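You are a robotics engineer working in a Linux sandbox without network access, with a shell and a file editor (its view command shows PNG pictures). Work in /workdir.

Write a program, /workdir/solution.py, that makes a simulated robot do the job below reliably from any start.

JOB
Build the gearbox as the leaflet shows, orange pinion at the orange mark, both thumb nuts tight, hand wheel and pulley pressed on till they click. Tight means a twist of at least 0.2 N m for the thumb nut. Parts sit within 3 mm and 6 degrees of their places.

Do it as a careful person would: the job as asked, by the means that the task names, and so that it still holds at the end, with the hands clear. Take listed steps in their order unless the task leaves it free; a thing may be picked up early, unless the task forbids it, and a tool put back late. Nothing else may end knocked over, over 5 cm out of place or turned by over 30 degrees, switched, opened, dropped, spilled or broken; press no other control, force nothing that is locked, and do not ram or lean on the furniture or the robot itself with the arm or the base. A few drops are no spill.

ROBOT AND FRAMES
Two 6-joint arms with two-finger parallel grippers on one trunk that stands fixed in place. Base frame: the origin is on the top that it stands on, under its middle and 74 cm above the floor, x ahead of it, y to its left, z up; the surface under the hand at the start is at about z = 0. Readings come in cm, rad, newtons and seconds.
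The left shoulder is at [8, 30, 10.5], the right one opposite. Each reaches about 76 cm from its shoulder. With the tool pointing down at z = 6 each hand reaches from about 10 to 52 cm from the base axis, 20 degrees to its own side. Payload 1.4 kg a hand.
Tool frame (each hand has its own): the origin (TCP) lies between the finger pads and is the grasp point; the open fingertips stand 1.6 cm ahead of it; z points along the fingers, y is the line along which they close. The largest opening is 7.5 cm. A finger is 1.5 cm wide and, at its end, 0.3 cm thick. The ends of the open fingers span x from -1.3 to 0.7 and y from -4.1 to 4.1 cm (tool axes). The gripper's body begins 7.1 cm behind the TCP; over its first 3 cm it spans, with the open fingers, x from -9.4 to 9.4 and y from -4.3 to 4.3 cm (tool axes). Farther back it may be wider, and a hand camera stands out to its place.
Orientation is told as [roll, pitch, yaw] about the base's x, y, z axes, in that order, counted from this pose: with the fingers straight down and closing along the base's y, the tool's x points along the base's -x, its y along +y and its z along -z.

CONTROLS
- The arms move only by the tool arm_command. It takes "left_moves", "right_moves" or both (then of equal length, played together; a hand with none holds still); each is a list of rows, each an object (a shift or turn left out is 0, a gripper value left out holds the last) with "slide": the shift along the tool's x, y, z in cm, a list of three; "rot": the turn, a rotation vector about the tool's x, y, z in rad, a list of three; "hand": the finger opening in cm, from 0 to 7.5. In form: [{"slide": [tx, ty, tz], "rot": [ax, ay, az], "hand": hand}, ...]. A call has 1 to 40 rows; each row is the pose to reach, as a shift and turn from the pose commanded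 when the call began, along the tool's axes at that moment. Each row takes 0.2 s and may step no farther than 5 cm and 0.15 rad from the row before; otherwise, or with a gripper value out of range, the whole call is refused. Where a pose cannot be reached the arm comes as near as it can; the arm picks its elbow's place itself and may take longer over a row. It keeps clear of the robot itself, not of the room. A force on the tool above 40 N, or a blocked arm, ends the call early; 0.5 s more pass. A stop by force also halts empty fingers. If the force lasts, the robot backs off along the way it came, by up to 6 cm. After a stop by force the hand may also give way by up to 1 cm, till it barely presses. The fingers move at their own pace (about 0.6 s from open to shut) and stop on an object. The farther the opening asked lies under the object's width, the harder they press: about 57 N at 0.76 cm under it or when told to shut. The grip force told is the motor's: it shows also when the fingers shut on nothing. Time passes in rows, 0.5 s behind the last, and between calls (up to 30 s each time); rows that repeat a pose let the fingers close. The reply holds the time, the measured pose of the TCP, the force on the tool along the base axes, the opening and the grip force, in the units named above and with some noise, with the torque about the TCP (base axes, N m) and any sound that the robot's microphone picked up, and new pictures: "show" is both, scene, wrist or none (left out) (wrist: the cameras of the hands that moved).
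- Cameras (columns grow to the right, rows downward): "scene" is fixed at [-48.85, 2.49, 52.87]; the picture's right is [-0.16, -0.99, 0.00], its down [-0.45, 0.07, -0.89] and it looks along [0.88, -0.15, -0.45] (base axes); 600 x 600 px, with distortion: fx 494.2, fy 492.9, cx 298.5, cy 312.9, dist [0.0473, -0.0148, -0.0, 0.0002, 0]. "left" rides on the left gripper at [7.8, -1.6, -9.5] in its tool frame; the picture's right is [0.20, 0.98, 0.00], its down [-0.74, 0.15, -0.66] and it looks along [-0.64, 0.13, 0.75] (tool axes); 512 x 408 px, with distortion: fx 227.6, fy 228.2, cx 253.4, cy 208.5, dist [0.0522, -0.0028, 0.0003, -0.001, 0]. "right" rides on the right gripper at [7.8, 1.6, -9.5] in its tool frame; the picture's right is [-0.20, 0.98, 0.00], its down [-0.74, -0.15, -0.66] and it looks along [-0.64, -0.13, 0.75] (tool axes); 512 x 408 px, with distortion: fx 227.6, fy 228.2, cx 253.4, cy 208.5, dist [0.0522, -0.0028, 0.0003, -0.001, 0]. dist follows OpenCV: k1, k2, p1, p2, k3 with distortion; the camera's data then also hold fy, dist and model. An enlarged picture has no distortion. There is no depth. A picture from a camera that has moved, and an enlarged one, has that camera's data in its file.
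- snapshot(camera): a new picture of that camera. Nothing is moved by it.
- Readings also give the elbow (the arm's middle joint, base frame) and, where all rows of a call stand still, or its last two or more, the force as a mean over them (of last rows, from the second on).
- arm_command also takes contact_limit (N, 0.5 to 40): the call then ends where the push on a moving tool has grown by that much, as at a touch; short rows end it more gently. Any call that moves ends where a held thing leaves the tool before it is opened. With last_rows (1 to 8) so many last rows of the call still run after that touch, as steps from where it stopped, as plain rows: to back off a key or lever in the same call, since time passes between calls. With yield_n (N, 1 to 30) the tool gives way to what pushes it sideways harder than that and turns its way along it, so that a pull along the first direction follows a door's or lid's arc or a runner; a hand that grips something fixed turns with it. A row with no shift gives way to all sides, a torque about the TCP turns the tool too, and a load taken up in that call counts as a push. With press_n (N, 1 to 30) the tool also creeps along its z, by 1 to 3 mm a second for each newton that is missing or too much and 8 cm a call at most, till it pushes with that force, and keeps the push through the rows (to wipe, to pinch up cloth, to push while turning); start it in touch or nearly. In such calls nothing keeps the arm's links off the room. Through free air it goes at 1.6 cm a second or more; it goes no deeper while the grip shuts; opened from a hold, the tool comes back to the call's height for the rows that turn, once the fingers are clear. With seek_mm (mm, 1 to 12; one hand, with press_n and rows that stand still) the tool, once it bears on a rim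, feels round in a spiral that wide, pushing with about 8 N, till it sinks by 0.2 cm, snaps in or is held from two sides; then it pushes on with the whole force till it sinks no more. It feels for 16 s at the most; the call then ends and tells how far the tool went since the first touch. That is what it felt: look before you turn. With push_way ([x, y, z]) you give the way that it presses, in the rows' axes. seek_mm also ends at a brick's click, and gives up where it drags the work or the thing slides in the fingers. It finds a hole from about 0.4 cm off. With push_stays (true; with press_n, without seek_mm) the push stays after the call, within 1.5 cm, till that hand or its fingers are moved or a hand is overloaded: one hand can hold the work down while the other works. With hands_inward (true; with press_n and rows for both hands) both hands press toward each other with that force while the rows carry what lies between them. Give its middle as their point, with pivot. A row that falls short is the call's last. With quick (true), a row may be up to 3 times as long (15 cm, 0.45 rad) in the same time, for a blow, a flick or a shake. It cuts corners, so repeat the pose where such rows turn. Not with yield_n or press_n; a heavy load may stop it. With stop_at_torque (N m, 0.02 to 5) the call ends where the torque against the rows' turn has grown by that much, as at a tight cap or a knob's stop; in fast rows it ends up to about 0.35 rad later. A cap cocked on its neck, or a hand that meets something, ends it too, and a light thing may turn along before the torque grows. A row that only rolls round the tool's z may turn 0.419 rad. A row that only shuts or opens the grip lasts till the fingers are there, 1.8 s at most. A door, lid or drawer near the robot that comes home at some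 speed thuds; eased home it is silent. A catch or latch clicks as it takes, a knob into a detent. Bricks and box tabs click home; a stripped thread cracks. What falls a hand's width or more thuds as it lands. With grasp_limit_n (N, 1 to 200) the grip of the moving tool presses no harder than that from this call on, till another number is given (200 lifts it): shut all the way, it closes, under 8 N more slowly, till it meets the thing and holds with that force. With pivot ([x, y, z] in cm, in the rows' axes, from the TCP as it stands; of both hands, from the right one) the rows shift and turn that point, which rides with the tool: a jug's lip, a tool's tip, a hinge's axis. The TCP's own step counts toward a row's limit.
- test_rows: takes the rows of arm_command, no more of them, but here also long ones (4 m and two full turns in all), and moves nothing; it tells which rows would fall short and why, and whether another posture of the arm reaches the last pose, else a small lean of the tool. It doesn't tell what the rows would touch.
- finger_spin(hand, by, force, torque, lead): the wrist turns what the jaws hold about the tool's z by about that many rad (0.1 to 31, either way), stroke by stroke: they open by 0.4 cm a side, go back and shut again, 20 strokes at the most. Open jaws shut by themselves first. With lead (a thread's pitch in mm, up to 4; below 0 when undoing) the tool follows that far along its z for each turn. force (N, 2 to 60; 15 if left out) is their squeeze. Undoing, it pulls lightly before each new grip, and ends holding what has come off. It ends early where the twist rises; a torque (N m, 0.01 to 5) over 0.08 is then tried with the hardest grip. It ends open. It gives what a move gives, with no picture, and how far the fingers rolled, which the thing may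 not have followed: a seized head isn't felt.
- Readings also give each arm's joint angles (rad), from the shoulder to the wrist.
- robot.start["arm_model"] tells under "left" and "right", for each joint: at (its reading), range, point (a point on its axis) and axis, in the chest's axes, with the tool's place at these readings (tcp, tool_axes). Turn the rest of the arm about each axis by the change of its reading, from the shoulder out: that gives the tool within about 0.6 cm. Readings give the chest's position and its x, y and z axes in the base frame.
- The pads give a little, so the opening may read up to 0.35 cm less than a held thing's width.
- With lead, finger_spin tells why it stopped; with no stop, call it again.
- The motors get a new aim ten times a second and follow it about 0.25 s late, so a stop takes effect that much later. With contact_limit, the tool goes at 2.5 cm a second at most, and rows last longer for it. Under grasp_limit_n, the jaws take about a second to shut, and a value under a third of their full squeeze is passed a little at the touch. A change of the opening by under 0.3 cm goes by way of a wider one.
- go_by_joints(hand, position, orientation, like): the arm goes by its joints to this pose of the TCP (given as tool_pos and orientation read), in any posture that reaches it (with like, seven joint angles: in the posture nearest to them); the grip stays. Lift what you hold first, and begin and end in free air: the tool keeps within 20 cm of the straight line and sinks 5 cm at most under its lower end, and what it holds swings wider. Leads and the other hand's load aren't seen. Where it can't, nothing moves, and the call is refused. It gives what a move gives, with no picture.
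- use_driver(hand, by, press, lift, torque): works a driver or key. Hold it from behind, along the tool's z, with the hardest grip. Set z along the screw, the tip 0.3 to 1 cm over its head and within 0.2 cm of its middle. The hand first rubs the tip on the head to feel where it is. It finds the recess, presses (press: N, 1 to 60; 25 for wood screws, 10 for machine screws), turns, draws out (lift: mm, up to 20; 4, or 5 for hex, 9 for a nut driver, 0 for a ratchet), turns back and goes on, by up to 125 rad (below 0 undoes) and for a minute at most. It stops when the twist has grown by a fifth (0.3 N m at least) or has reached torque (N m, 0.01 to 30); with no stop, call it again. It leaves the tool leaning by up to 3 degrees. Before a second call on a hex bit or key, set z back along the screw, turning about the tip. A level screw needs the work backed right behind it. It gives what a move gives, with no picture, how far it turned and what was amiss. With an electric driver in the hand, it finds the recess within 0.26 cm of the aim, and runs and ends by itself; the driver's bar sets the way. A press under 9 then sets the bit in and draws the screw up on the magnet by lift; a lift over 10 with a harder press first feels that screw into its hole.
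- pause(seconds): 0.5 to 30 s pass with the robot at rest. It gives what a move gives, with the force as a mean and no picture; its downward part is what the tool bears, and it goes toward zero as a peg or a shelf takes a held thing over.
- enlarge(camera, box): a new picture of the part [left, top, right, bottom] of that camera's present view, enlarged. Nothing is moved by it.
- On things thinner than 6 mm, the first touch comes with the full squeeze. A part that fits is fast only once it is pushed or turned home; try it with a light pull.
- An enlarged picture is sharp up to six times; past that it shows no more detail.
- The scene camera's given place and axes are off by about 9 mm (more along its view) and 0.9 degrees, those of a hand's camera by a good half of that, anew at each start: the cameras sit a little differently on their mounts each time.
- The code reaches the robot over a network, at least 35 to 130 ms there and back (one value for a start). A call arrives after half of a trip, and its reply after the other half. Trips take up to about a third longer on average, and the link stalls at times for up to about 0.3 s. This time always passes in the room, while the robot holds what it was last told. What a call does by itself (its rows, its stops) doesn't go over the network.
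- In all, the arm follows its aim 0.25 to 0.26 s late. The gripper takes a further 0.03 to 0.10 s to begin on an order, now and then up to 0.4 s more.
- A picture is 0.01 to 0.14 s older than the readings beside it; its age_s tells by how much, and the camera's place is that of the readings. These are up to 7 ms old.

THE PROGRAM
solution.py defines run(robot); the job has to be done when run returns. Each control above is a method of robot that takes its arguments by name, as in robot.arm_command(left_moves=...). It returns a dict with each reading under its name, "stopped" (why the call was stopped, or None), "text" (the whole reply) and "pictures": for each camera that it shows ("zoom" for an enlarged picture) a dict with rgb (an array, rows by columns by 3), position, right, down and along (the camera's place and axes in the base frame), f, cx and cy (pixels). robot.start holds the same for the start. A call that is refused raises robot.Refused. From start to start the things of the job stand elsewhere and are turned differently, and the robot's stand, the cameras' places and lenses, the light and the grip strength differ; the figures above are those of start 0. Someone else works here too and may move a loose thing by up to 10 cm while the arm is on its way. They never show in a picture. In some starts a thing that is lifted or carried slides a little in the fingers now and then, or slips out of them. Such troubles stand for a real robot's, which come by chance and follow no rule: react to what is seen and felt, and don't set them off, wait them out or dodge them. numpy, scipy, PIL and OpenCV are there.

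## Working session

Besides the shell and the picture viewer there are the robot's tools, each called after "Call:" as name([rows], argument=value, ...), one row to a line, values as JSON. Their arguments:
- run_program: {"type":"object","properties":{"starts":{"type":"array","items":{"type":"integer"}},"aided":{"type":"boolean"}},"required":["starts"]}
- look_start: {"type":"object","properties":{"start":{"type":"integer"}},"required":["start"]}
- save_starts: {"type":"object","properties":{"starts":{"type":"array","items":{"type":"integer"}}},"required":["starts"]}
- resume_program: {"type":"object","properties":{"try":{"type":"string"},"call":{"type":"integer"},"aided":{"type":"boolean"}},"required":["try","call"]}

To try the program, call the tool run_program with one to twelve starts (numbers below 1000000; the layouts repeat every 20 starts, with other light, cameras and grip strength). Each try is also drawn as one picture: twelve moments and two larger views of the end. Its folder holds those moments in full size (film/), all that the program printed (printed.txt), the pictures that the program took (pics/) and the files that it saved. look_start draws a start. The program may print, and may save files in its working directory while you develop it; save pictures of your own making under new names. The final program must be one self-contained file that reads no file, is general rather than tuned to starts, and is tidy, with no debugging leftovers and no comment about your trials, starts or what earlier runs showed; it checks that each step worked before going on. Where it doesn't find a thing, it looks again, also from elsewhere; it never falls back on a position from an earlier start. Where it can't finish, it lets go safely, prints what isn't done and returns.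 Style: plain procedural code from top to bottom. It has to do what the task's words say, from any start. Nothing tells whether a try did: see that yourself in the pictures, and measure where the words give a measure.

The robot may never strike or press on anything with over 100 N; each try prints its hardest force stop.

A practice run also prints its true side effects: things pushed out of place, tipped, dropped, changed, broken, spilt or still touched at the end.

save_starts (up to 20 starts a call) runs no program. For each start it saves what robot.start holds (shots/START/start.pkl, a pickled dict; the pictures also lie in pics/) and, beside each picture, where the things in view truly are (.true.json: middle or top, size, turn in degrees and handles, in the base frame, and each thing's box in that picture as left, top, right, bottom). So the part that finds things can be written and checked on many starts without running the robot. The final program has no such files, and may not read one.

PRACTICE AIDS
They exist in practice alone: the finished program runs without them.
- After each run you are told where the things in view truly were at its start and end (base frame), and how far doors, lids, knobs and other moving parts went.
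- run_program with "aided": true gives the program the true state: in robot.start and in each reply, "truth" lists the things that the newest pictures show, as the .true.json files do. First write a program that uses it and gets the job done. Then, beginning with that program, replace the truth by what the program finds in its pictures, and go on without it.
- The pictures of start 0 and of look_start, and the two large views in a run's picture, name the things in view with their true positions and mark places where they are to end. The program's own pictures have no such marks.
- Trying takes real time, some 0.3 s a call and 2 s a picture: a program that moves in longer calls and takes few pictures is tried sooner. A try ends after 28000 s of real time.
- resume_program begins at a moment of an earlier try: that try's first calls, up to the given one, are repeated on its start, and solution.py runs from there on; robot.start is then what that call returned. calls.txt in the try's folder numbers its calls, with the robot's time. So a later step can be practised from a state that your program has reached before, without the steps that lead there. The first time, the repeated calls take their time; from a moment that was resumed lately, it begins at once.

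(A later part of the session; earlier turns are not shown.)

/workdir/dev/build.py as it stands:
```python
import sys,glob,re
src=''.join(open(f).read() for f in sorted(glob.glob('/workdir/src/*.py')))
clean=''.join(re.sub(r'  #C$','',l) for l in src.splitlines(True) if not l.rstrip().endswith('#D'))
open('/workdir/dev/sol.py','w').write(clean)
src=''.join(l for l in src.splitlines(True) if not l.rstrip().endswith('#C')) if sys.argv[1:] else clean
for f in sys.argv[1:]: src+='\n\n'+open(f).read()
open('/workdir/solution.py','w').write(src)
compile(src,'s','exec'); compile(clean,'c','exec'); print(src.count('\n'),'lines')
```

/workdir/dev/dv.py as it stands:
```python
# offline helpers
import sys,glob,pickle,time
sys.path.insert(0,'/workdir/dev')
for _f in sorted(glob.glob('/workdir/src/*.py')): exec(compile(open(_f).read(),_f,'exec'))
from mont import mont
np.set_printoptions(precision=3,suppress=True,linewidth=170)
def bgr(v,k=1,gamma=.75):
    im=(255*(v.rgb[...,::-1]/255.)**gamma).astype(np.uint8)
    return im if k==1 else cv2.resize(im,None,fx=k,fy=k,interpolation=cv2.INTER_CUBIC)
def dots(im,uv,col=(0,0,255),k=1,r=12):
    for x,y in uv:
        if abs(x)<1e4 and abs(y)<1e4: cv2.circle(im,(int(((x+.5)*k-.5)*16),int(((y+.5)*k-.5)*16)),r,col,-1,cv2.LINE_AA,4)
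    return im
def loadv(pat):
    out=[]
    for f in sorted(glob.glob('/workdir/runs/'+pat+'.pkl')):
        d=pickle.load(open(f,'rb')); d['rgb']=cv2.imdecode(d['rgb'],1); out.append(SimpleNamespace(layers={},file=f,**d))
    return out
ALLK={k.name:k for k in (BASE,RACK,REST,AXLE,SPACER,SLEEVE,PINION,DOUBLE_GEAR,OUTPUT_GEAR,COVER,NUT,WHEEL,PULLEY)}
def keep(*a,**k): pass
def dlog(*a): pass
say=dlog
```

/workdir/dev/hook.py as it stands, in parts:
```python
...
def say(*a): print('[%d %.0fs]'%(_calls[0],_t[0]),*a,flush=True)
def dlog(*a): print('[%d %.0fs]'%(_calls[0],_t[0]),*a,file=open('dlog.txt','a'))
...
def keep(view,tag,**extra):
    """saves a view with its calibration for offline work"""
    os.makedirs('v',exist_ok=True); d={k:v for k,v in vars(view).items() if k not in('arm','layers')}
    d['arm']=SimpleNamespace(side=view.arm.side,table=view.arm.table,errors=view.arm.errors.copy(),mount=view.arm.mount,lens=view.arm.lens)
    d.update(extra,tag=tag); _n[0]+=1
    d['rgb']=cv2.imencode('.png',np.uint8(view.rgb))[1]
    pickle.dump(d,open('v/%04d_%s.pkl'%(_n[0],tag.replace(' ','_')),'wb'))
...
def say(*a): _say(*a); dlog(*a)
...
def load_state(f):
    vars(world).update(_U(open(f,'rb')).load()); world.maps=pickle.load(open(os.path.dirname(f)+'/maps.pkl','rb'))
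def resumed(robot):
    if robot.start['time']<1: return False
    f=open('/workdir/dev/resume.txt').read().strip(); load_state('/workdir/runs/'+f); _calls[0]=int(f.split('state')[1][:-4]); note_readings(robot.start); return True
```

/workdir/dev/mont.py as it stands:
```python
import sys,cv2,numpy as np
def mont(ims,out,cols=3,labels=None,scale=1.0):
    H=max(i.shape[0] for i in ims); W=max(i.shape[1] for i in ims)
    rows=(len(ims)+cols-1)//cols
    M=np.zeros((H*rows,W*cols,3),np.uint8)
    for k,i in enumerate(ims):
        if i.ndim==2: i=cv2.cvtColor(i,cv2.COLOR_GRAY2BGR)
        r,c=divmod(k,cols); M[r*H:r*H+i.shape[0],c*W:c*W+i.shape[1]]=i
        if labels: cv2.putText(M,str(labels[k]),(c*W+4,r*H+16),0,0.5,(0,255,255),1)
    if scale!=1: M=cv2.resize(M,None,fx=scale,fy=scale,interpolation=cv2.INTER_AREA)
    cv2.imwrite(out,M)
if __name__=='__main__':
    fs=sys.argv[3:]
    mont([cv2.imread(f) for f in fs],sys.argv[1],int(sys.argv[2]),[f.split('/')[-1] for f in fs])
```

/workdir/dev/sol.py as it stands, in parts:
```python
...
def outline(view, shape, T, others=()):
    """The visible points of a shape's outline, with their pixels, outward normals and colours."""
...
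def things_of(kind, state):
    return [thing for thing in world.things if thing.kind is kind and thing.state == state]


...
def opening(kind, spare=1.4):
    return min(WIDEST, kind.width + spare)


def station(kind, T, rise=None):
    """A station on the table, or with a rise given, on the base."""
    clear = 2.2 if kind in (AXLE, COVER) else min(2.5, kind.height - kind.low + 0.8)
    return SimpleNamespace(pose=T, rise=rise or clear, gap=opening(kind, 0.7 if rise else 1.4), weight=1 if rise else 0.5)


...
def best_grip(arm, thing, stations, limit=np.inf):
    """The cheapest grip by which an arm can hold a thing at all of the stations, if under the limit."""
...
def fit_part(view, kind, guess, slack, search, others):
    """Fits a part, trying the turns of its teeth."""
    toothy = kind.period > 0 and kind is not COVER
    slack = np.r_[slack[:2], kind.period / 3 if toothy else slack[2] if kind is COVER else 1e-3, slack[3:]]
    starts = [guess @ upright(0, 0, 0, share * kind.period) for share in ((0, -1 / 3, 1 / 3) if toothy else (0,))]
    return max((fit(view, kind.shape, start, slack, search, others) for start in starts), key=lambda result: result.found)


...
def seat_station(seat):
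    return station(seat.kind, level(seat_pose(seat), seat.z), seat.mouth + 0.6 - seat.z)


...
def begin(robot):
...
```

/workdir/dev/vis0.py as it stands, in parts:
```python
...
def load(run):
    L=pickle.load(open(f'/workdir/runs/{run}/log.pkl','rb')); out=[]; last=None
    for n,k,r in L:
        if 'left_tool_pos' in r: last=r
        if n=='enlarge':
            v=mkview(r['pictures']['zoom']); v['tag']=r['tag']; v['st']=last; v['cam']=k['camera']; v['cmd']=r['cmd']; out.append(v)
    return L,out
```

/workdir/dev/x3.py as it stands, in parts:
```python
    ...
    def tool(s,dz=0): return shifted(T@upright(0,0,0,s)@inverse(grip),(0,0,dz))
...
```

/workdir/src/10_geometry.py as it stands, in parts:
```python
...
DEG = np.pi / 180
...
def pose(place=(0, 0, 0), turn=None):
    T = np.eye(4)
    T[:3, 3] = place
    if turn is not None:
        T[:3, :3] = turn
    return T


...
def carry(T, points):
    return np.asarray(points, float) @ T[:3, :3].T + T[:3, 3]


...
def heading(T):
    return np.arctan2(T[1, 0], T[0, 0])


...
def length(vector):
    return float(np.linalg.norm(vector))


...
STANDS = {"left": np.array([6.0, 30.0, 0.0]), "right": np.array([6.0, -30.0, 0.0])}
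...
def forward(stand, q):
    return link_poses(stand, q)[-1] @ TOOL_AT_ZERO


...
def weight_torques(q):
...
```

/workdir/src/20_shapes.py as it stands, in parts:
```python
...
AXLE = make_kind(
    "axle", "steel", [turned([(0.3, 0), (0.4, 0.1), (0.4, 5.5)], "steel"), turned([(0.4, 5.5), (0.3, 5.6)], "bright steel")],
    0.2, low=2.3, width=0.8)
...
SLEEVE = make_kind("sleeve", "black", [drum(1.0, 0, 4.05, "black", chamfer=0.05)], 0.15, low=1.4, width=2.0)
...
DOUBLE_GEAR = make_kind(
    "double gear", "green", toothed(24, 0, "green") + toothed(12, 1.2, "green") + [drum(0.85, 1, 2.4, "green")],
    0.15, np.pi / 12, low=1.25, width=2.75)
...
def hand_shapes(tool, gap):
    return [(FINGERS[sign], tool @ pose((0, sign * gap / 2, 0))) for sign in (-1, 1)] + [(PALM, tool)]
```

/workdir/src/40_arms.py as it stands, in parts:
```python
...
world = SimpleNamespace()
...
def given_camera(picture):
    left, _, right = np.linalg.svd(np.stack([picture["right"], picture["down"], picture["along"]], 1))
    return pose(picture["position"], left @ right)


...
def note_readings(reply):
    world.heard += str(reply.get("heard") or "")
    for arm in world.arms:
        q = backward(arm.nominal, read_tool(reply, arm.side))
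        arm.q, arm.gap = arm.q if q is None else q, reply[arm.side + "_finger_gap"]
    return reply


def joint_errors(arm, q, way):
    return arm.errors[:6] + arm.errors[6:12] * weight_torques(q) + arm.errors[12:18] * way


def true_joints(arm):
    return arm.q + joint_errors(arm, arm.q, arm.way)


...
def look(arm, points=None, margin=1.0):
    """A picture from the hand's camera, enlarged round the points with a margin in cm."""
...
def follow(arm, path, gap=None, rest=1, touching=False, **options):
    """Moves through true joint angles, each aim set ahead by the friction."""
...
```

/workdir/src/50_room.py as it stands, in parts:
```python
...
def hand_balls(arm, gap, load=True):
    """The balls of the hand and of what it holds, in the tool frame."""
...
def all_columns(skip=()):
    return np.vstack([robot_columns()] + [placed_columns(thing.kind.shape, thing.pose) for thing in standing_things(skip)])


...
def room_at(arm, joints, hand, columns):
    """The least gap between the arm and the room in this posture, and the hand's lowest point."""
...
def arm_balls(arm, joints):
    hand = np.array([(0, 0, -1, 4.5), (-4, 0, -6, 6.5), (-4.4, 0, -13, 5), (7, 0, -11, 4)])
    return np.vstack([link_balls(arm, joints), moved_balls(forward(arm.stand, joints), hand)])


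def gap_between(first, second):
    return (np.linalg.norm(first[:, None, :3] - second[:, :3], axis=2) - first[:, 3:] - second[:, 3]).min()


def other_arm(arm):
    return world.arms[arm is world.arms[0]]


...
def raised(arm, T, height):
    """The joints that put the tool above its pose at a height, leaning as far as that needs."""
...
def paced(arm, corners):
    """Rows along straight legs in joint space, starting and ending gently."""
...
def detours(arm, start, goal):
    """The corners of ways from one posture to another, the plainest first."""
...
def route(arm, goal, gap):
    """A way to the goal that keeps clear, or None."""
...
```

View /tmp/a.png

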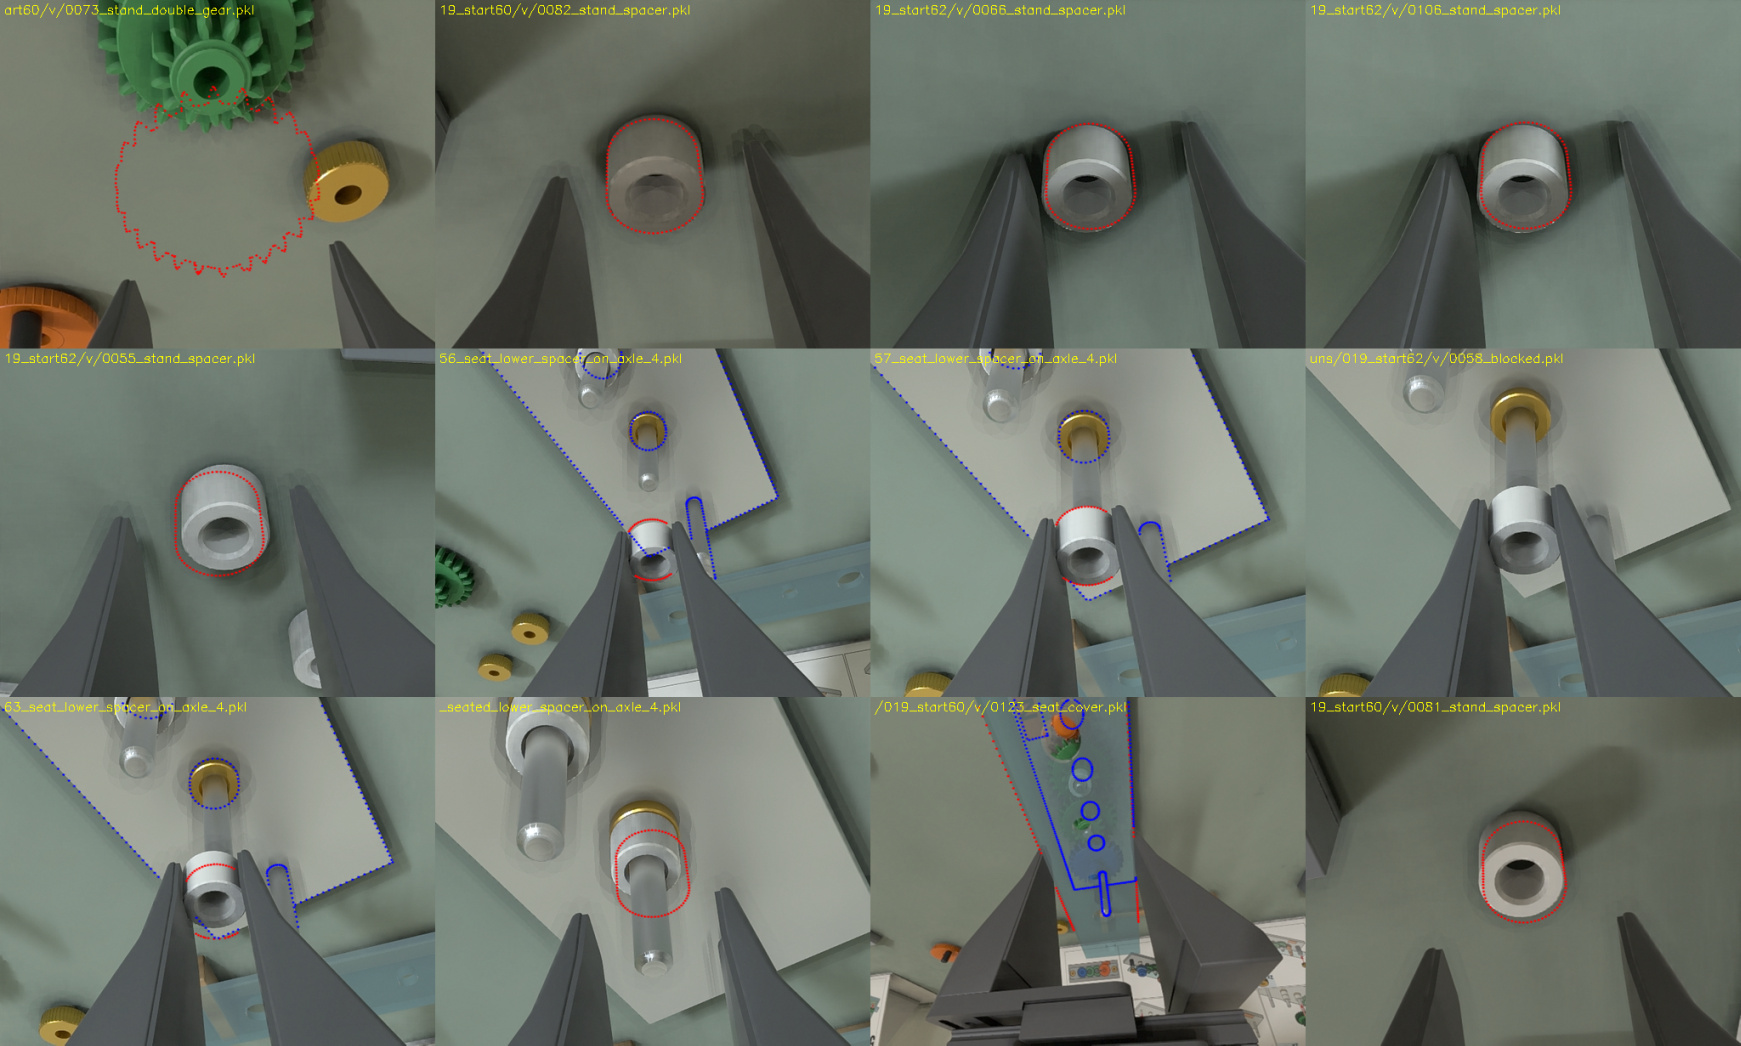

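```bash
cd /workdir; sed -n '255,262p' runs/019_start60/calls.txt | cut -c1-200; ls runs/019_start60/pics | grep -E "^0?25[7-9]"; cat > dev/st.py <<'E'
# offline: load a saved state
from dv import *
import os
_src=open('/workdir/dev/hook.py').read(); exec(_src[_src.index('_KINDS='):_src.index('def resumed')])
def state(f): load_state('/workdir/runs/'+f+'.pkl')
E
cat > dev/t1.py <<'E'
from st import *
import json
v=loadv('019_start60/v/0073*')[0]
print(v.q/DEG, v.way, v.camera[:3,3], v.f, v.centre)
print((forward(pose(STANDS['right']),v.q)@v.arm.mount)[:3,3])
for f in sorted(glob.glob('/workdir/runs/019_start60/pics/*.json')):
    d=json.load(open(f))
    if abs(d.get('f',d.get('fx',0))-v.f)<0.2: print(f,d)
E
cd dev; python3 t1.py
```

```text
255 456.2 s arm_command
256 458.4 s arm_command
257 458.5 s enlarge
258 462.6 s arm_command
259 462.6 s enlarge
260 466.8 s arm_command
261 469.2 s arm_command
262 469.3 s enlarge
257_zoom.json
257_zoom.png
[  6.413  66.056 -71.699  -8.323  -1.831  -0.449] [-1.  1. -1.  1. -1.  1.] [ 48.5   -24.082  12.041] 649.1 [266.5 429. ]
[ 47.086 -23.663  12.583]
/workdir/runs/019_start60/pics/298_zoom.json {'position': [47.18, -23.63, 12.69], 'right': [0.0721, 0.9943, 0.0783], 'down': [0.5656, -0.1054, 0.8179], 'along': [0.8215, -0.0147, -0.5701], 'f': 649.1, 'cx': 266.5, 'cy': 429.0, 'age_s': 0.098}
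```

```bash
cd /workdir; cat > dev/t2.py <<'E'
from st import *
def why(arm,goal,gap):
    start, hand, columns = true_joints(arm), hand_balls(arm, max(gap, arm.gap)), all_columns()
    other = arm_balls(other_arm(arm), true_joints(other_arm(arm)))
    ends = [forward(arm.stand, joints) for joints in (start, goal)]
    rooms = [room_at(arm, joints, hand, columns) for joints in (start, goal)]
    print('start',start/DEG,'goal',goal/DEG,'rooms',rooms,'other',true_joints(other_arm(arm))/DEG, gap_between(arm_balls(arm,goal),other))
    for k,corners in enumerate(detours(arm, start, goal)):
        if k>13: break
        path = paced(arm, corners); out=[]
        for i,joints in enumerate(path):
            room, low = room_at(arm, joints, hand, columns)
            distances = [length((forward(arm.stand, joints) - T)[:2, 3]) for T in ends]
            wanted = min(1.2, *(gap_there - 0.3 + 0.25 * d for (gap_there, _), d in zip(rooms, distances)))
            floor = min(7.5, *(low_there - 0.5 + 0.6 * max(0, d - 3) for (_, low_there), d in zip(rooms, distances)))
            o=gap_between(arm_balls(arm, joints), other)
            if room<wanted: out.append('%d:room %.1f<%.1f'%(i,room,wanted))
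            elif low<floor: out.append('%d:low %.1f<%.1f'%(i,low,floor))
            elif o<2: out.append('%d:other %.1f'%(i,o))
        print(k,len(path),len(out),out[::max(1,len(out)//4)])
for f,kind,near in (('019_start62/state464',SLEEVE,(-1.27,14.7)),('019_start60/state82',AXLE,(15.4,13.8))):
    state(f)
    seat=next(s for s in world.seats if not s.done)
    thing=min(things_of(kind,'loose'),key=lambda t:length(t.pose[:2,3]-near))
    for arm in world.arms:
        plan=best_grip(arm,thing,[station(kind,thing.pose)]+([seat_station(seat)] if kind is AXLE else []))
        print(arm.side,plan.cost)
        if plan.tool is not None and (arm.side=='left')==(kind is SLEEVE):
            above=thing.pose[2,3]+kind.height+1.5-thing.pose[2,3]-kind.low
            why(arm,raised(arm,plan.tool,plan.tool[2,3]+above),opening(kind))
    print([(b.pose[:2,3],heading(b.pose)/DEG) for b in world.boards])
E
cd dev; python3 t2.py
```

```text
left 0.016865269162182096
start [ 15.568 -22.866  18.446  -6.116  -0.582   2.431] goal [-125.452  -13.003   37.478  -24.9      0.383   24.546] rooms [(np.float64(1.900392035733367), np.float64(16.332666942635377)), (np.float64(1.982723795875085), np.float64(5.430000000000003))] other [-13.148 -12.58   31.316 -17.561   1.948  48.996] 30.342924586644713
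0 31 9 ['20:room 1.1<1.2', '22:room -1.9<1.2', '24:room -66.0<1.2', '26:room -67.4<1.2', '28:room -0.1<1.2']
1 33 8 ['21:room 0.3<1.2', '23:room -3.2<1.2', '25:room -61.8<1.2', '27:room -62.3<1.2']
2 33 8 ['21:room 0.4<1.2', '23:room -3.2<1.2', '25:room -61.8<1.2', '27:room -62.3<1.2']
3 33 7 ['18:room 0.5<1.2', '19:room -0.5<1.2', '20:room -1.5<1.2', '21:room -1.7<1.2', '22:room -1.1<1.2', '23:room -0.2<1.2', '24:room 0.5<1.2']
4 34 8 ['18:room 1.1<1.2', '20:room -1.0<1.2', '22:room -1.8<1.2', '24:room -0.2<1.2']
5 34 8 ['21:room 0.0<1.2', '23:room -3.4<1.2', '25:room -58.4<1.2', '27:room -58.1<1.2']
6 34 8 ['21:room 0.1<1.2', '23:room -3.4<1.2', '25:room -58.4<1.2', '27:room -58.6<1.2']
7 34 7 ['18:room 0.4<1.2', '19:room -0.7<1.2', '20:room -1.6<1.2', '21:room -1.7<1.2', '22:room -0.9<1.2', '23:room -0.1<1.2', '24:room 0.8<1.2']
8 35 8 ['18:room 0.9<1.2', '20:room -1.2<1.2', '22:room -1.7<1.2', '24:room -0.1<1.2']
9 32 8 ['21:room -0.0<1.2', '23:room -3.5<1.2', '25:room -64.0<1.2', '27:room -64.7<1.2']
10 32 9 ['20:room 1.2<1.2', '22:room -1.9<1.2', '24:room -63.2<1.2', '26:room -64.3<1.2', '28:room 0.1<1.2']
11 32 7 ['18:room 0.4<1.2', '19:room -0.7<1.2', '20:room -1.6<1.2', '21:room -1.7<1.2', '22:room -1.0<1.2', '23:room -0.1<1.2', '24:room 0.7<1.2']
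12 33 8 ['18:room 1.0<1.2', '20:room -1.1<1.2', '22:room -1.7<1.2', '24:room -0.1<1.2']
13 33 7 ['22:room -0.7<1.2', '23:room -2.5<1.2', '24:room -3.9<1.2', '25:room -61.8<1.2', '26:room -62.0<1.2', '27:room -62.3<1.2', '28:room -0.3<1.2']
right inf
[(array([50.531, -3.182]), np.float64(-45.000000000000014)), (array([63.259,  9.546]), np.float64(-45.000000000000014))]
left 5.571751546644418
right 0.852574509823655
start [  0.287  -1.099  27.795 -25.396  -2.088  -3.08 ] goal [ 77.383  47.347 -45.678  -8.175  -1.481 -13.093] rooms [(np.float64(0.5513904752210559), np.float64(5.8158654473061056)), (np.float64(0.9183826710359737), np.float64(7.675048659702844))] other [ -0.111 -20.737  17.582 -11.171   0.797  -1.537] 0.9376837201406456
0 21 5 ['0:room 0.4<0.4', '1:room 0.4<0.8', '3:low 7.3<7.4', '19:other 1.8', '20:other 0.9']
1 24 2 ['22:other 1.5', '23:other 0.9']
2 28 2 ['26:other 1.5', '27:other 0.9']
3 28 7 ['16:room 0.5<1.2', '17:room -0.3<1.2', '18:room 0.2<1.2', '19:room 0.2<1.2', '20:room 0.9<1.2', '26:other 1.5', '27:other 0.9']
4 31 7 ['19:room 0.5<1.2', '20:room -0.3<1.2', '21:room 0.3<1.2', '22:room 0.2<1.2', '23:room 1.0<1.2', '29:other 1.5', '30:other 0.9']
5 26 2 ['24:other 1.5', '25:other 0.9']
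6 29 2 ['27:other 1.5', '28:other 0.9']
7 30 7 ['17:room 0.5<1.2', '18:room -0.3<1.2', '19:room 0.2<1.2', '20:room 0.2<1.2', '21:room 0.9<1.2', '28:other 1.5', '29:other 0.9']
8 32 7 ['19:room 0.5<1.2', '20:room -0.3<1.2', '21:room 0.2<1.2', '22:room 0.2<1.2', '23:room 0.9<1.2', '30:other 1.5', '31:other 0.9']
9 23 2 ['21:other 1.3', '22:other 0.9']
10 28 2 ['26:other 1.3', '27:other 0.9']
11 28 7 ['15:room 0.7<1.2', '16:room -0.2<1.2', '17:room -0.0<1.2', '18:room 0.2<1.2', '19:room 0.6<1.2', '26:other 1.3', '27:other 0.9']
12 31 7 ['18:room 0.7<1.2', '19:room -0.2<1.2', '20:room 0.0<1.2', '21:room 0.2<1.2', '22:room 0.6<1.2', '29:other 1.3', '30:other 0.9']
13 27 18 ['6:low 6.3<7.3', '10:room -0.7<1.2', '14:room 0.4<1.2', '18:low 3.0<7.5', '25:other 1.5']
[(array([44.167,  1.061]), np.float64(-45.000000000000014)), (array([56.895, 13.789]), np.float64(-45.000000000000014))]
```

```bash
cd /workdir; cat > dev/t1.py <<'E'
from st import *
state('019_start60/state257')
print([(t.kind.name,t.pose[:3,3]) for t in world.things if t.state=='loose'])
ims=[]
for n in ('0073','0074','0075','0076'):
    v=loadv('019_start60/v/%s*'%n)[0]
    print(n,v.q/DEG,v.way,v.camera[:3,3],v.tool[:3,3],v.camera[:3,2])
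    im=bgr(v)
    for t in world.things:
        if t.state=='loose': dots(im,outline(v,t.kind.shape,t.pose).pixels)
    ims.append(im)
mont(ims,'/tmp/a.png',4,['a']*4,.85)
E
cd dev; python3 t1.py; ls ../runs/019_start60/film; ls ../runs/019_start60/pics | sed -n '140,160p' | tr '\n' ' '
```

```text
[('cover', array([40.843, -6.053,  1.6  ])), ('double gear', array([ 58.095, -23.55 ,  -0.   ])), ('spacer', array([29.763,  8.697,  0.   ])), ('output gear', array([ 52.757, -32.447,   0.   ])), ('sleeve', array([ 29.511, -11.13 ,   0.   ])), ('sleeve', array([17.225,  4.069, -0.   ])), ('thumb nut', array([ 51.414, -17.028,   0.   ])), ('thumb nut', array([ 62.775, -19.05 ,   0.   ])), ('pulley', array([ 38.238, -45.399,   0.   ])), ('hand wheel', array([ 70.327, -31.366,  -0.   ]))]
0073 [  6.413  66.056 -71.699  -8.323  -1.831  -0.449] [-1.  1. -1.  1. -1.  1.] [ 48.5   -24.082  12.041] [ 57.176 -23.53    5.548] [ 0.84   0.03  -0.542]
0074 [  7.218  26.849 -19.103 -29.118  -0.103   3.842] [ 1. -1.  1. -1.  1.  1.] [ 39.828 -24.146  18.453] [ 49.273 -24.144  13.108] [ 0.901 -0.024 -0.432]
0075 [-13.073  14.402  -3.715 -31.36  -28.81  -46.012] [-1. -1.  1. -1. -1. -1.] [ 36.948 -39.835  17.952] [ 45.372 -33.786  14.756] [ 0.805  0.547 -0.229]
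0076 [  14.865   55.299  -48.662   -9.784   10.554 -112.908] [ 1.  1. -1.  1.  1. -1.] [ 59.951 -27.274  15.937] [ 57.94  -23.057   6.142] [-0.202  0.45  -0.87 ]
00_0s.png
01_24s.png
02_64s.png
03_91s.png
04_136s.png
05_195s.png
06_248s.png
07_345s.png
08_429s.png
09_535s.png
10_734s.png
11_791s.png
273_zoom.png 276_zoom.json 276_zoom.png 279_zoom.json 279_zoom.png 285_zoom.json 285_zoom.png 288_zoom.json 288_zoom.png 296_zoom.json 296_zoom.png 298_zoom.json 298_zoom.png 301_zoom.json 301_zoom.png 303_zoom.json 303_zoom.png 305_zoom.json 305_zoom.png 309_zoom.json 309_zoom.png 
```

View /tmp/a.png

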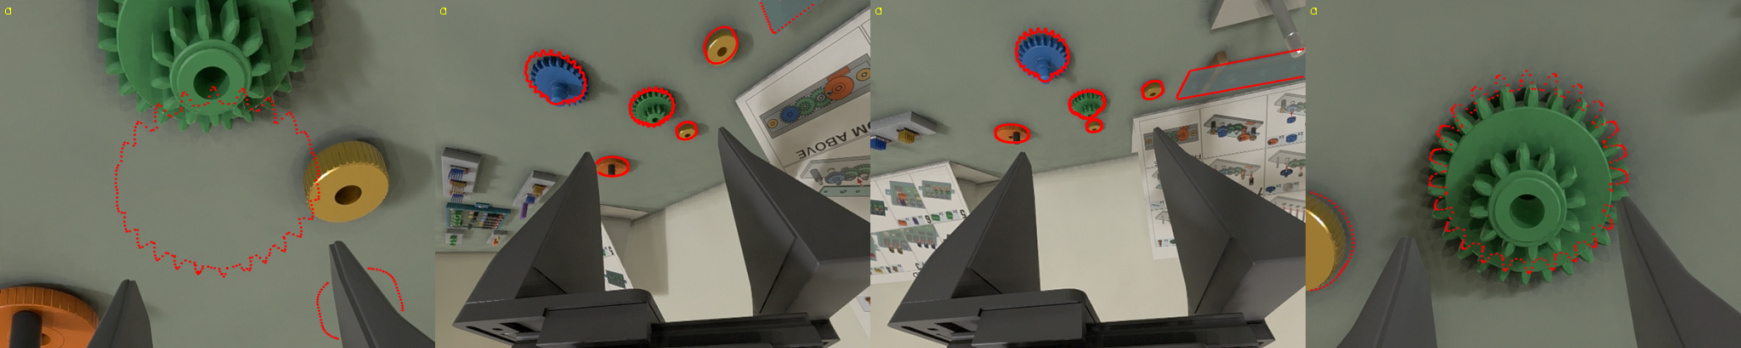

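```bash
cd /workdir; cat > dev/t1.py <<'E'
from st import *
import json
v=loadv('019_start60/v/0073*')[0]
im=bgr(v)
for s,T in hand_shapes(v.tool,v.gap)[:2]: dots(im,outline(v,s,T).pixels)
ims=[im]+[cv2.imread('/workdir/runs/019_start60/pics/%d_zoom.png'%n) for n in (296,298,301)]
mont(ims,'/tmp/a.png',4,['a']*4,.85)
print(v.gap)
for n in (296,298,301): print(json.load(open('/workdir/runs/019_start60/pics/%d_zoom.json'%n)))
d=json.load(open('/workdir/runs/019_start60/pics/298_zoom.json'))
print(forward(pose(STANDS['right']),v.q)@v.arm.mount); print(given_camera(d))
state('019_start60/state257'); arm=world.arms[1]; print(arm.errors[:6]/DEG, arm.errors[6:18]/DEG, arm.errors[18:]); print(joint_errors(arm,v.q,v.way)/DEG, weight_torques(v.q))
E
cd dev; python3 t1.py; sed -n '250,262p' ../runs/019_start60/calls.txt
```

```text
4.14
{'position': [22.03, -29.46, 18.36], 'right': [-0.333, 0.9428, 0.0168], 'down': [0.7431, 0.2515, 0.6201], 'along': [0.5804, 0.219, -0.7843], 'f': 561.0, 'cx': 254.1, 'cy': 384.7, 'age_s': 0.113}
{'position': [47.18, -23.63, 12.69], 'right': [0.0721, 0.9943, 0.0783], 'down': [0.5656, -0.1054, 0.8179], 'along': [0.8215, -0.0147, -0.5701], 'f': 649.1, 'cx': 266.5, 'cy': 429.0, 'age_s': 0.098}
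{'position': [38.47, -23.43, 18.78], 'right': [0.1271, 0.9869, 0.099], 'down': [0.4583, -0.1469, 0.8766], 'along': [0.8797, -0.0662, -0.471], 'f': 237.7, 'cx': 252.9, 'cy': 209.1, 'age_s': 0.12}
[[  0.072   0.575   0.815  47.086]
 [  0.994  -0.105  -0.013 -23.663]
 [  0.078   0.811  -0.579  12.583]
 [  0.      0.      0.      1.   ]]
[[  0.072   0.566   0.821  47.18 ]
 [  0.994  -0.105  -0.015 -23.63 ]
 [  0.078   0.818  -0.57   12.69 ]
 [  0.      0.      0.      1.   ]]
[-0.13  -0.347 -0.123 -2.571 -0.053 -2.81 ] [ 0.     0.004  0.097  0.144  0.34   0.    -0.162 -0.01  -0.044 -0.026 -0.1   -0.05 ] [ 0.002  0.009  0.006 -0.23   0.556  1.584 -0.002 -0.002 -0.    -0.881  0.316  0.118]
[ 0.032 -0.298  0.449 -2.516  0.056 -2.86 ] [ 0.    13.351  5.422  0.565  0.025  0.   ]
250 445.0 s enlarge
251 447.3 s arm_command
252 449.1 s arm_command
253 451.7 s arm_command
254 455.1 s arm_command
255 456.2 s arm_command
256 458.4 s arm_command
257 458.5 s enlarge
258 462.6 s arm_command
259 462.6 s enlarge
260 466.8 s arm_command
261 469.2 s arm_command
262 469.3 s enlarge
```

View /tmp/a.png

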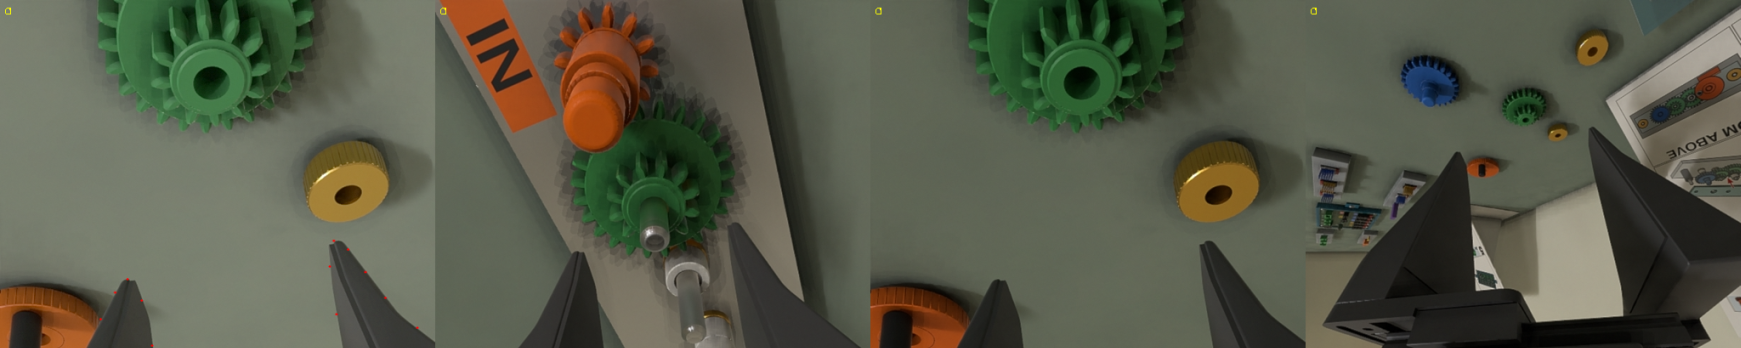

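```bash
cd /workdir; cat > dev/exp.py <<'E'
def run(robot):
    begin(robot); resumed(robot)
    seat=next(s for s in world.seats if not s.done); arm=world.arms[1]
    thing=things_of(DOUBLE_GEAR,'loose')[0]
    plan=best_grip(arm,thing,[station(thing.kind,thing.pose),seat_station(seat)])
    goal=raised(arm,plan.tool,plan.tool[2,3]+2.65)
    say('goal',goal/DEG, plan.cost)
    path=route(arm,goal,4.15); dlog(path/DEG)
    r=follow(arm,path,4.15)
    for k in range(4):
        say(arm.q/DEG, r['right_joint angles'], r['right_tool_pos'], r['right_wrist_force'])
        v=look(arm,carry(thing.pose,thing.kind.hull),4); keep(v,'e')
        res=fit_part(v,thing.kind,thing.pose,(0.004,0.004,0.05,3,3,0.12),4,[]); say('  fit',res.found,(res.pose-thing.pose)[:3,3])
        r=note_readings(world.robot.pause(seconds=0.5))
E
echo 019_start60/state257.pkl > dev/resume.txt; python3 dev/build.py dev/hook.py dev/exp.py
```

```text
2041 lines
```

Call:
resume_program(try="019_start60", call=257)

```text
start 60: the program crashed; ended at 459 s after 0 calls; force stops 0; side effects: none; picture: runs/020_start60/film.png
truly, at the start (base frame, cm): gearbox base middle [30.7, -25.3, 3.7], turned 43.0 degrees; steel axle middle [15.3, 13.7, 3.2], turned -39.0 degrees; steel axle middle [18.1, 11.4, 3.2], turned -39.0 degrees; steel axle middle [20.9, 9.2, 3.2], turned -39.0 degrees; steel axle middle [23.6, 6.9, 3.2], turned -39.0 degrees; short spacer middle [18.7, -4.1, 0.6], turned -7.0 degrees; short spacer middle [29.4, 8.9, 0.6], turned 175.0 degrees; short spacer middle [27.0, 2.5, 0.6], turned 134.0 degrees; pillar sleeve middle [29.4, -11.0, 2.0], turned 107.0 degrees; pillar sleeve middle [17.1, 4.0, 2.0], turned -80.0 degrees; input pinion middle [41.2, -30.1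, 2.8], turned -1.0 degrees; double gear middle [47.4, -23.6, 1.2], turned -53.0 degrees; double gear middle [57.8, -23.4, 1.2], turned -55.0 degrees; output gear middle [53.0, -32.3, 1.6], turned 167.0 degrees; acrylic cover middle [40.8, -6.1, 1.9], turned -50.0 degrees; thumb nut middle [51.4, -17.1, 0.7], turned -4.0 degrees
truly, at the end (base frame, cm): gearbox base middle [30.7, -25.3, 3.7], turned 43.0 degrees; steel axle middle [34.6, -21.6, 3.2], turned -97.0 degrees; steel axle middle [32.0, -24.0, 3.2], turned -38.0 degrees; steel axle middle [29.3, -26.5, 3.2], turned -43.0 degrees; short spacer middle [32.0, -24.0, 2.4], turned -34.0 degrees; short spacer middle [34.6, -21.5, 3.6], turned 34.0 degrees; short spacer middle [29.4, 8.9, 0.6], turned 175.0 degrees; short spacer middle [34.6, -21.5, 2.4], turned 124.0 degrees; pillar sleeve middle [29.4, -11.0, 2.0], turned 107.0 degrees; pillar sleeve middle [17.1, 4.0, 2.0], turned -80.0 degrees; input pinion middle [26.6, -29.0, 4.6], turned 48.0 degrees; double gear middle [29.3, -26.5, 3.0], turned -49.0 degrees; double gear middle [57.8, -23.4, 1.2], turned -55.0 degrees; output gear middle [53.0, -32.3, 1.6], turned 167.0 degrees; acrylic cover middle [40.8, -6.1, 1.9], turned -50.0 degrees; thumb nut middle [51.4, -17.1, 0.7], turned -4.0 degrees
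Traceback (most recent call last):
  File "solution.py", line 2029, in run
    begin(robot); resumed(robot)
    ~~~~~^^^^^^^
  File "solution.py", line 1960, in begin
    world.arms = [make_arm(side, robot.start) for side in STANDS]
                  ~~~~~~~~^^^^^^^^^^^^^^^^^^^
  File "solution.py", line 492, in make_arm
    tool, picture = read_tool(start, side), start["pictures"][side]
                                            ~~~~~~~~~~~~~~~~~^^^^^^
KeyError: 'left'
```

```bash
cd /workdir; cat >> dev/hook.py <<'E'
_make_arm=make_arm
def make_arm(side,start): return _make_arm(side,start) if start['time']<1 else None
E
python3 dev/build.py dev/hook.py dev/exp.py
```

```text
2043 lines
```

Call:
resume_program(try="019_start60", call=257)

```text
start 60: the program ran to its end; ended at 468 s after 9 calls; force stops 0; side effects: none; picture: runs/021_start60/film.png
truly, at the start (base frame, cm): gearbox base middle [30.7, -25.3, 3.7], turned 43.0 degrees; steel axle middle [15.3, 13.7, 3.2], turned -39.0 degrees; steel axle middle [18.1, 11.4, 3.2], turned -39.0 degrees; steel axle middle [20.9, 9.2, 3.2], turned -39.0 degrees; steel axle middle [23.6, 6.9, 3.2], turned -39.0 degrees; short spacer middle [18.7, -4.1, 0.6], turned -7.0 degrees; short spacer middle [29.4, 8.9, 0.6], turned 175.0 degrees; short spacer middle [27.0, 2.5, 0.6], turned 134.0 degrees; pillar sleeve middle [29.4, -11.0, 2.0], turned 107.0 degrees; pillar sleeve middle [17.1, 4.0, 2.0], turned -80.0 degrees; input pinion middle [41.2, -30.1, 2.8], turned -1.0 degrees; double gear middle [47.4, -23.6, 1.2], turned -53.0 degrees; double gear middle [57.8, -23.4, 1.2], turned -55.0 degrees; output gear middle [53.0, -32.3, 1.6], turned 167.0 degrees; acrylic cover middle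 [40.8, -6.1, 1.9], turned -50.0 degrees; thumb nut middle [51.4, -17.1, 0.7], turned -4.0 degrees
truly, at the end (base frame, cm): gearbox base middle [30.7, -25.3, 3.7], turned 43.0 degrees; steel axle middle [34.6, -21.6, 3.2], turned -97.0 degrees; short spacer middle [34.6, -21.5, 3.6], turned 34.0 degrees; short spacer middle [29.4, 8.9, 0.6], turned 175.0 degrees; short spacer middle [34.6, -21.5, 2.4], turned 124.0 degrees; pillar sleeve middle [29.4, -11.0, 2.0], turned 107.0 degrees; pillar sleeve middle [17.1, 4.0, 2.0], turned -80.0 degrees; input pinion middle [26.6, -29.0, 4.6], turned 48.0 degrees; double gear middle [29.3, -26.5, 3.0], turned -49.0 degrees; double gear middle [57.8, -23.4, 1.2], turned -55.0 degrees; output gear middle [53.0, -32.3, 1.6], turned 167.0 degrees; acrylic cover middle [40.8, -6.1, 1.9], turned -50.0 degrees; thumb nut middle [51.4, -17.1, 0.7], turned -4.0 degrees; thumb nut middle [62.7, -19.1, 0.7], turned -88.0 degrees; hand wheel middle [70.4, -31.4, 1.6], turned 173.0 degrees; output pulley middle [38.3, -45.5, 0.7], turned 116.0 degrees
[257 0s] goal [  6.47  64.01 -67.46 -14.45  -1.19  -3.32] 1.3781382834058284
[258 462s] [  6.44  64.96 -69.84 -10.29  -1.72  -0.42] [0.113, 1.126, 0.0, 0.367, 1.384, 1.541, -0.007] [57.48, -23.72, 5.4] [1.7, 1.3, 1.2]
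[259 462s]   fit 0.05185185185185185 [-3.33 -0.44 -0.02]
[260 464s] [  6.45  64.44 -68.64 -11.08  -1.64  -0.35] [0.112, 1.126, 0.0, 0.37, 1.379, 1.541, -0.007] [57.52, -23.72, 5.34] [2.1, 0.3, 2.2]
[261 464s]   fit 0.5084033613445378 [0.29 0.26 0.3 ]
[262 465s] [  6.44  64.17 -68.07 -11.39  -1.65  -0.36] [0.112, 1.127, 0.0, 0.37, 1.379, 1.541, -0.007] [57.51, -23.73, 5.32] [0.5, 0.7, 1.4]
[263 465s]   fit 0.46443514644351463 [0.29 0.27 0.28]
[264 466s] [  6.41  64.9  -69.51 -10.56  -1.71  -0.39] [0.112, 1.127, 0.0, 0.37, 1.379, 1.541, -0.007] [57.51, -23.74, 5.31] [1.7, 0.8, 1.5]
[265 466s]   fit 0.5439330543933054 [0.29 0.27 0.29]
```

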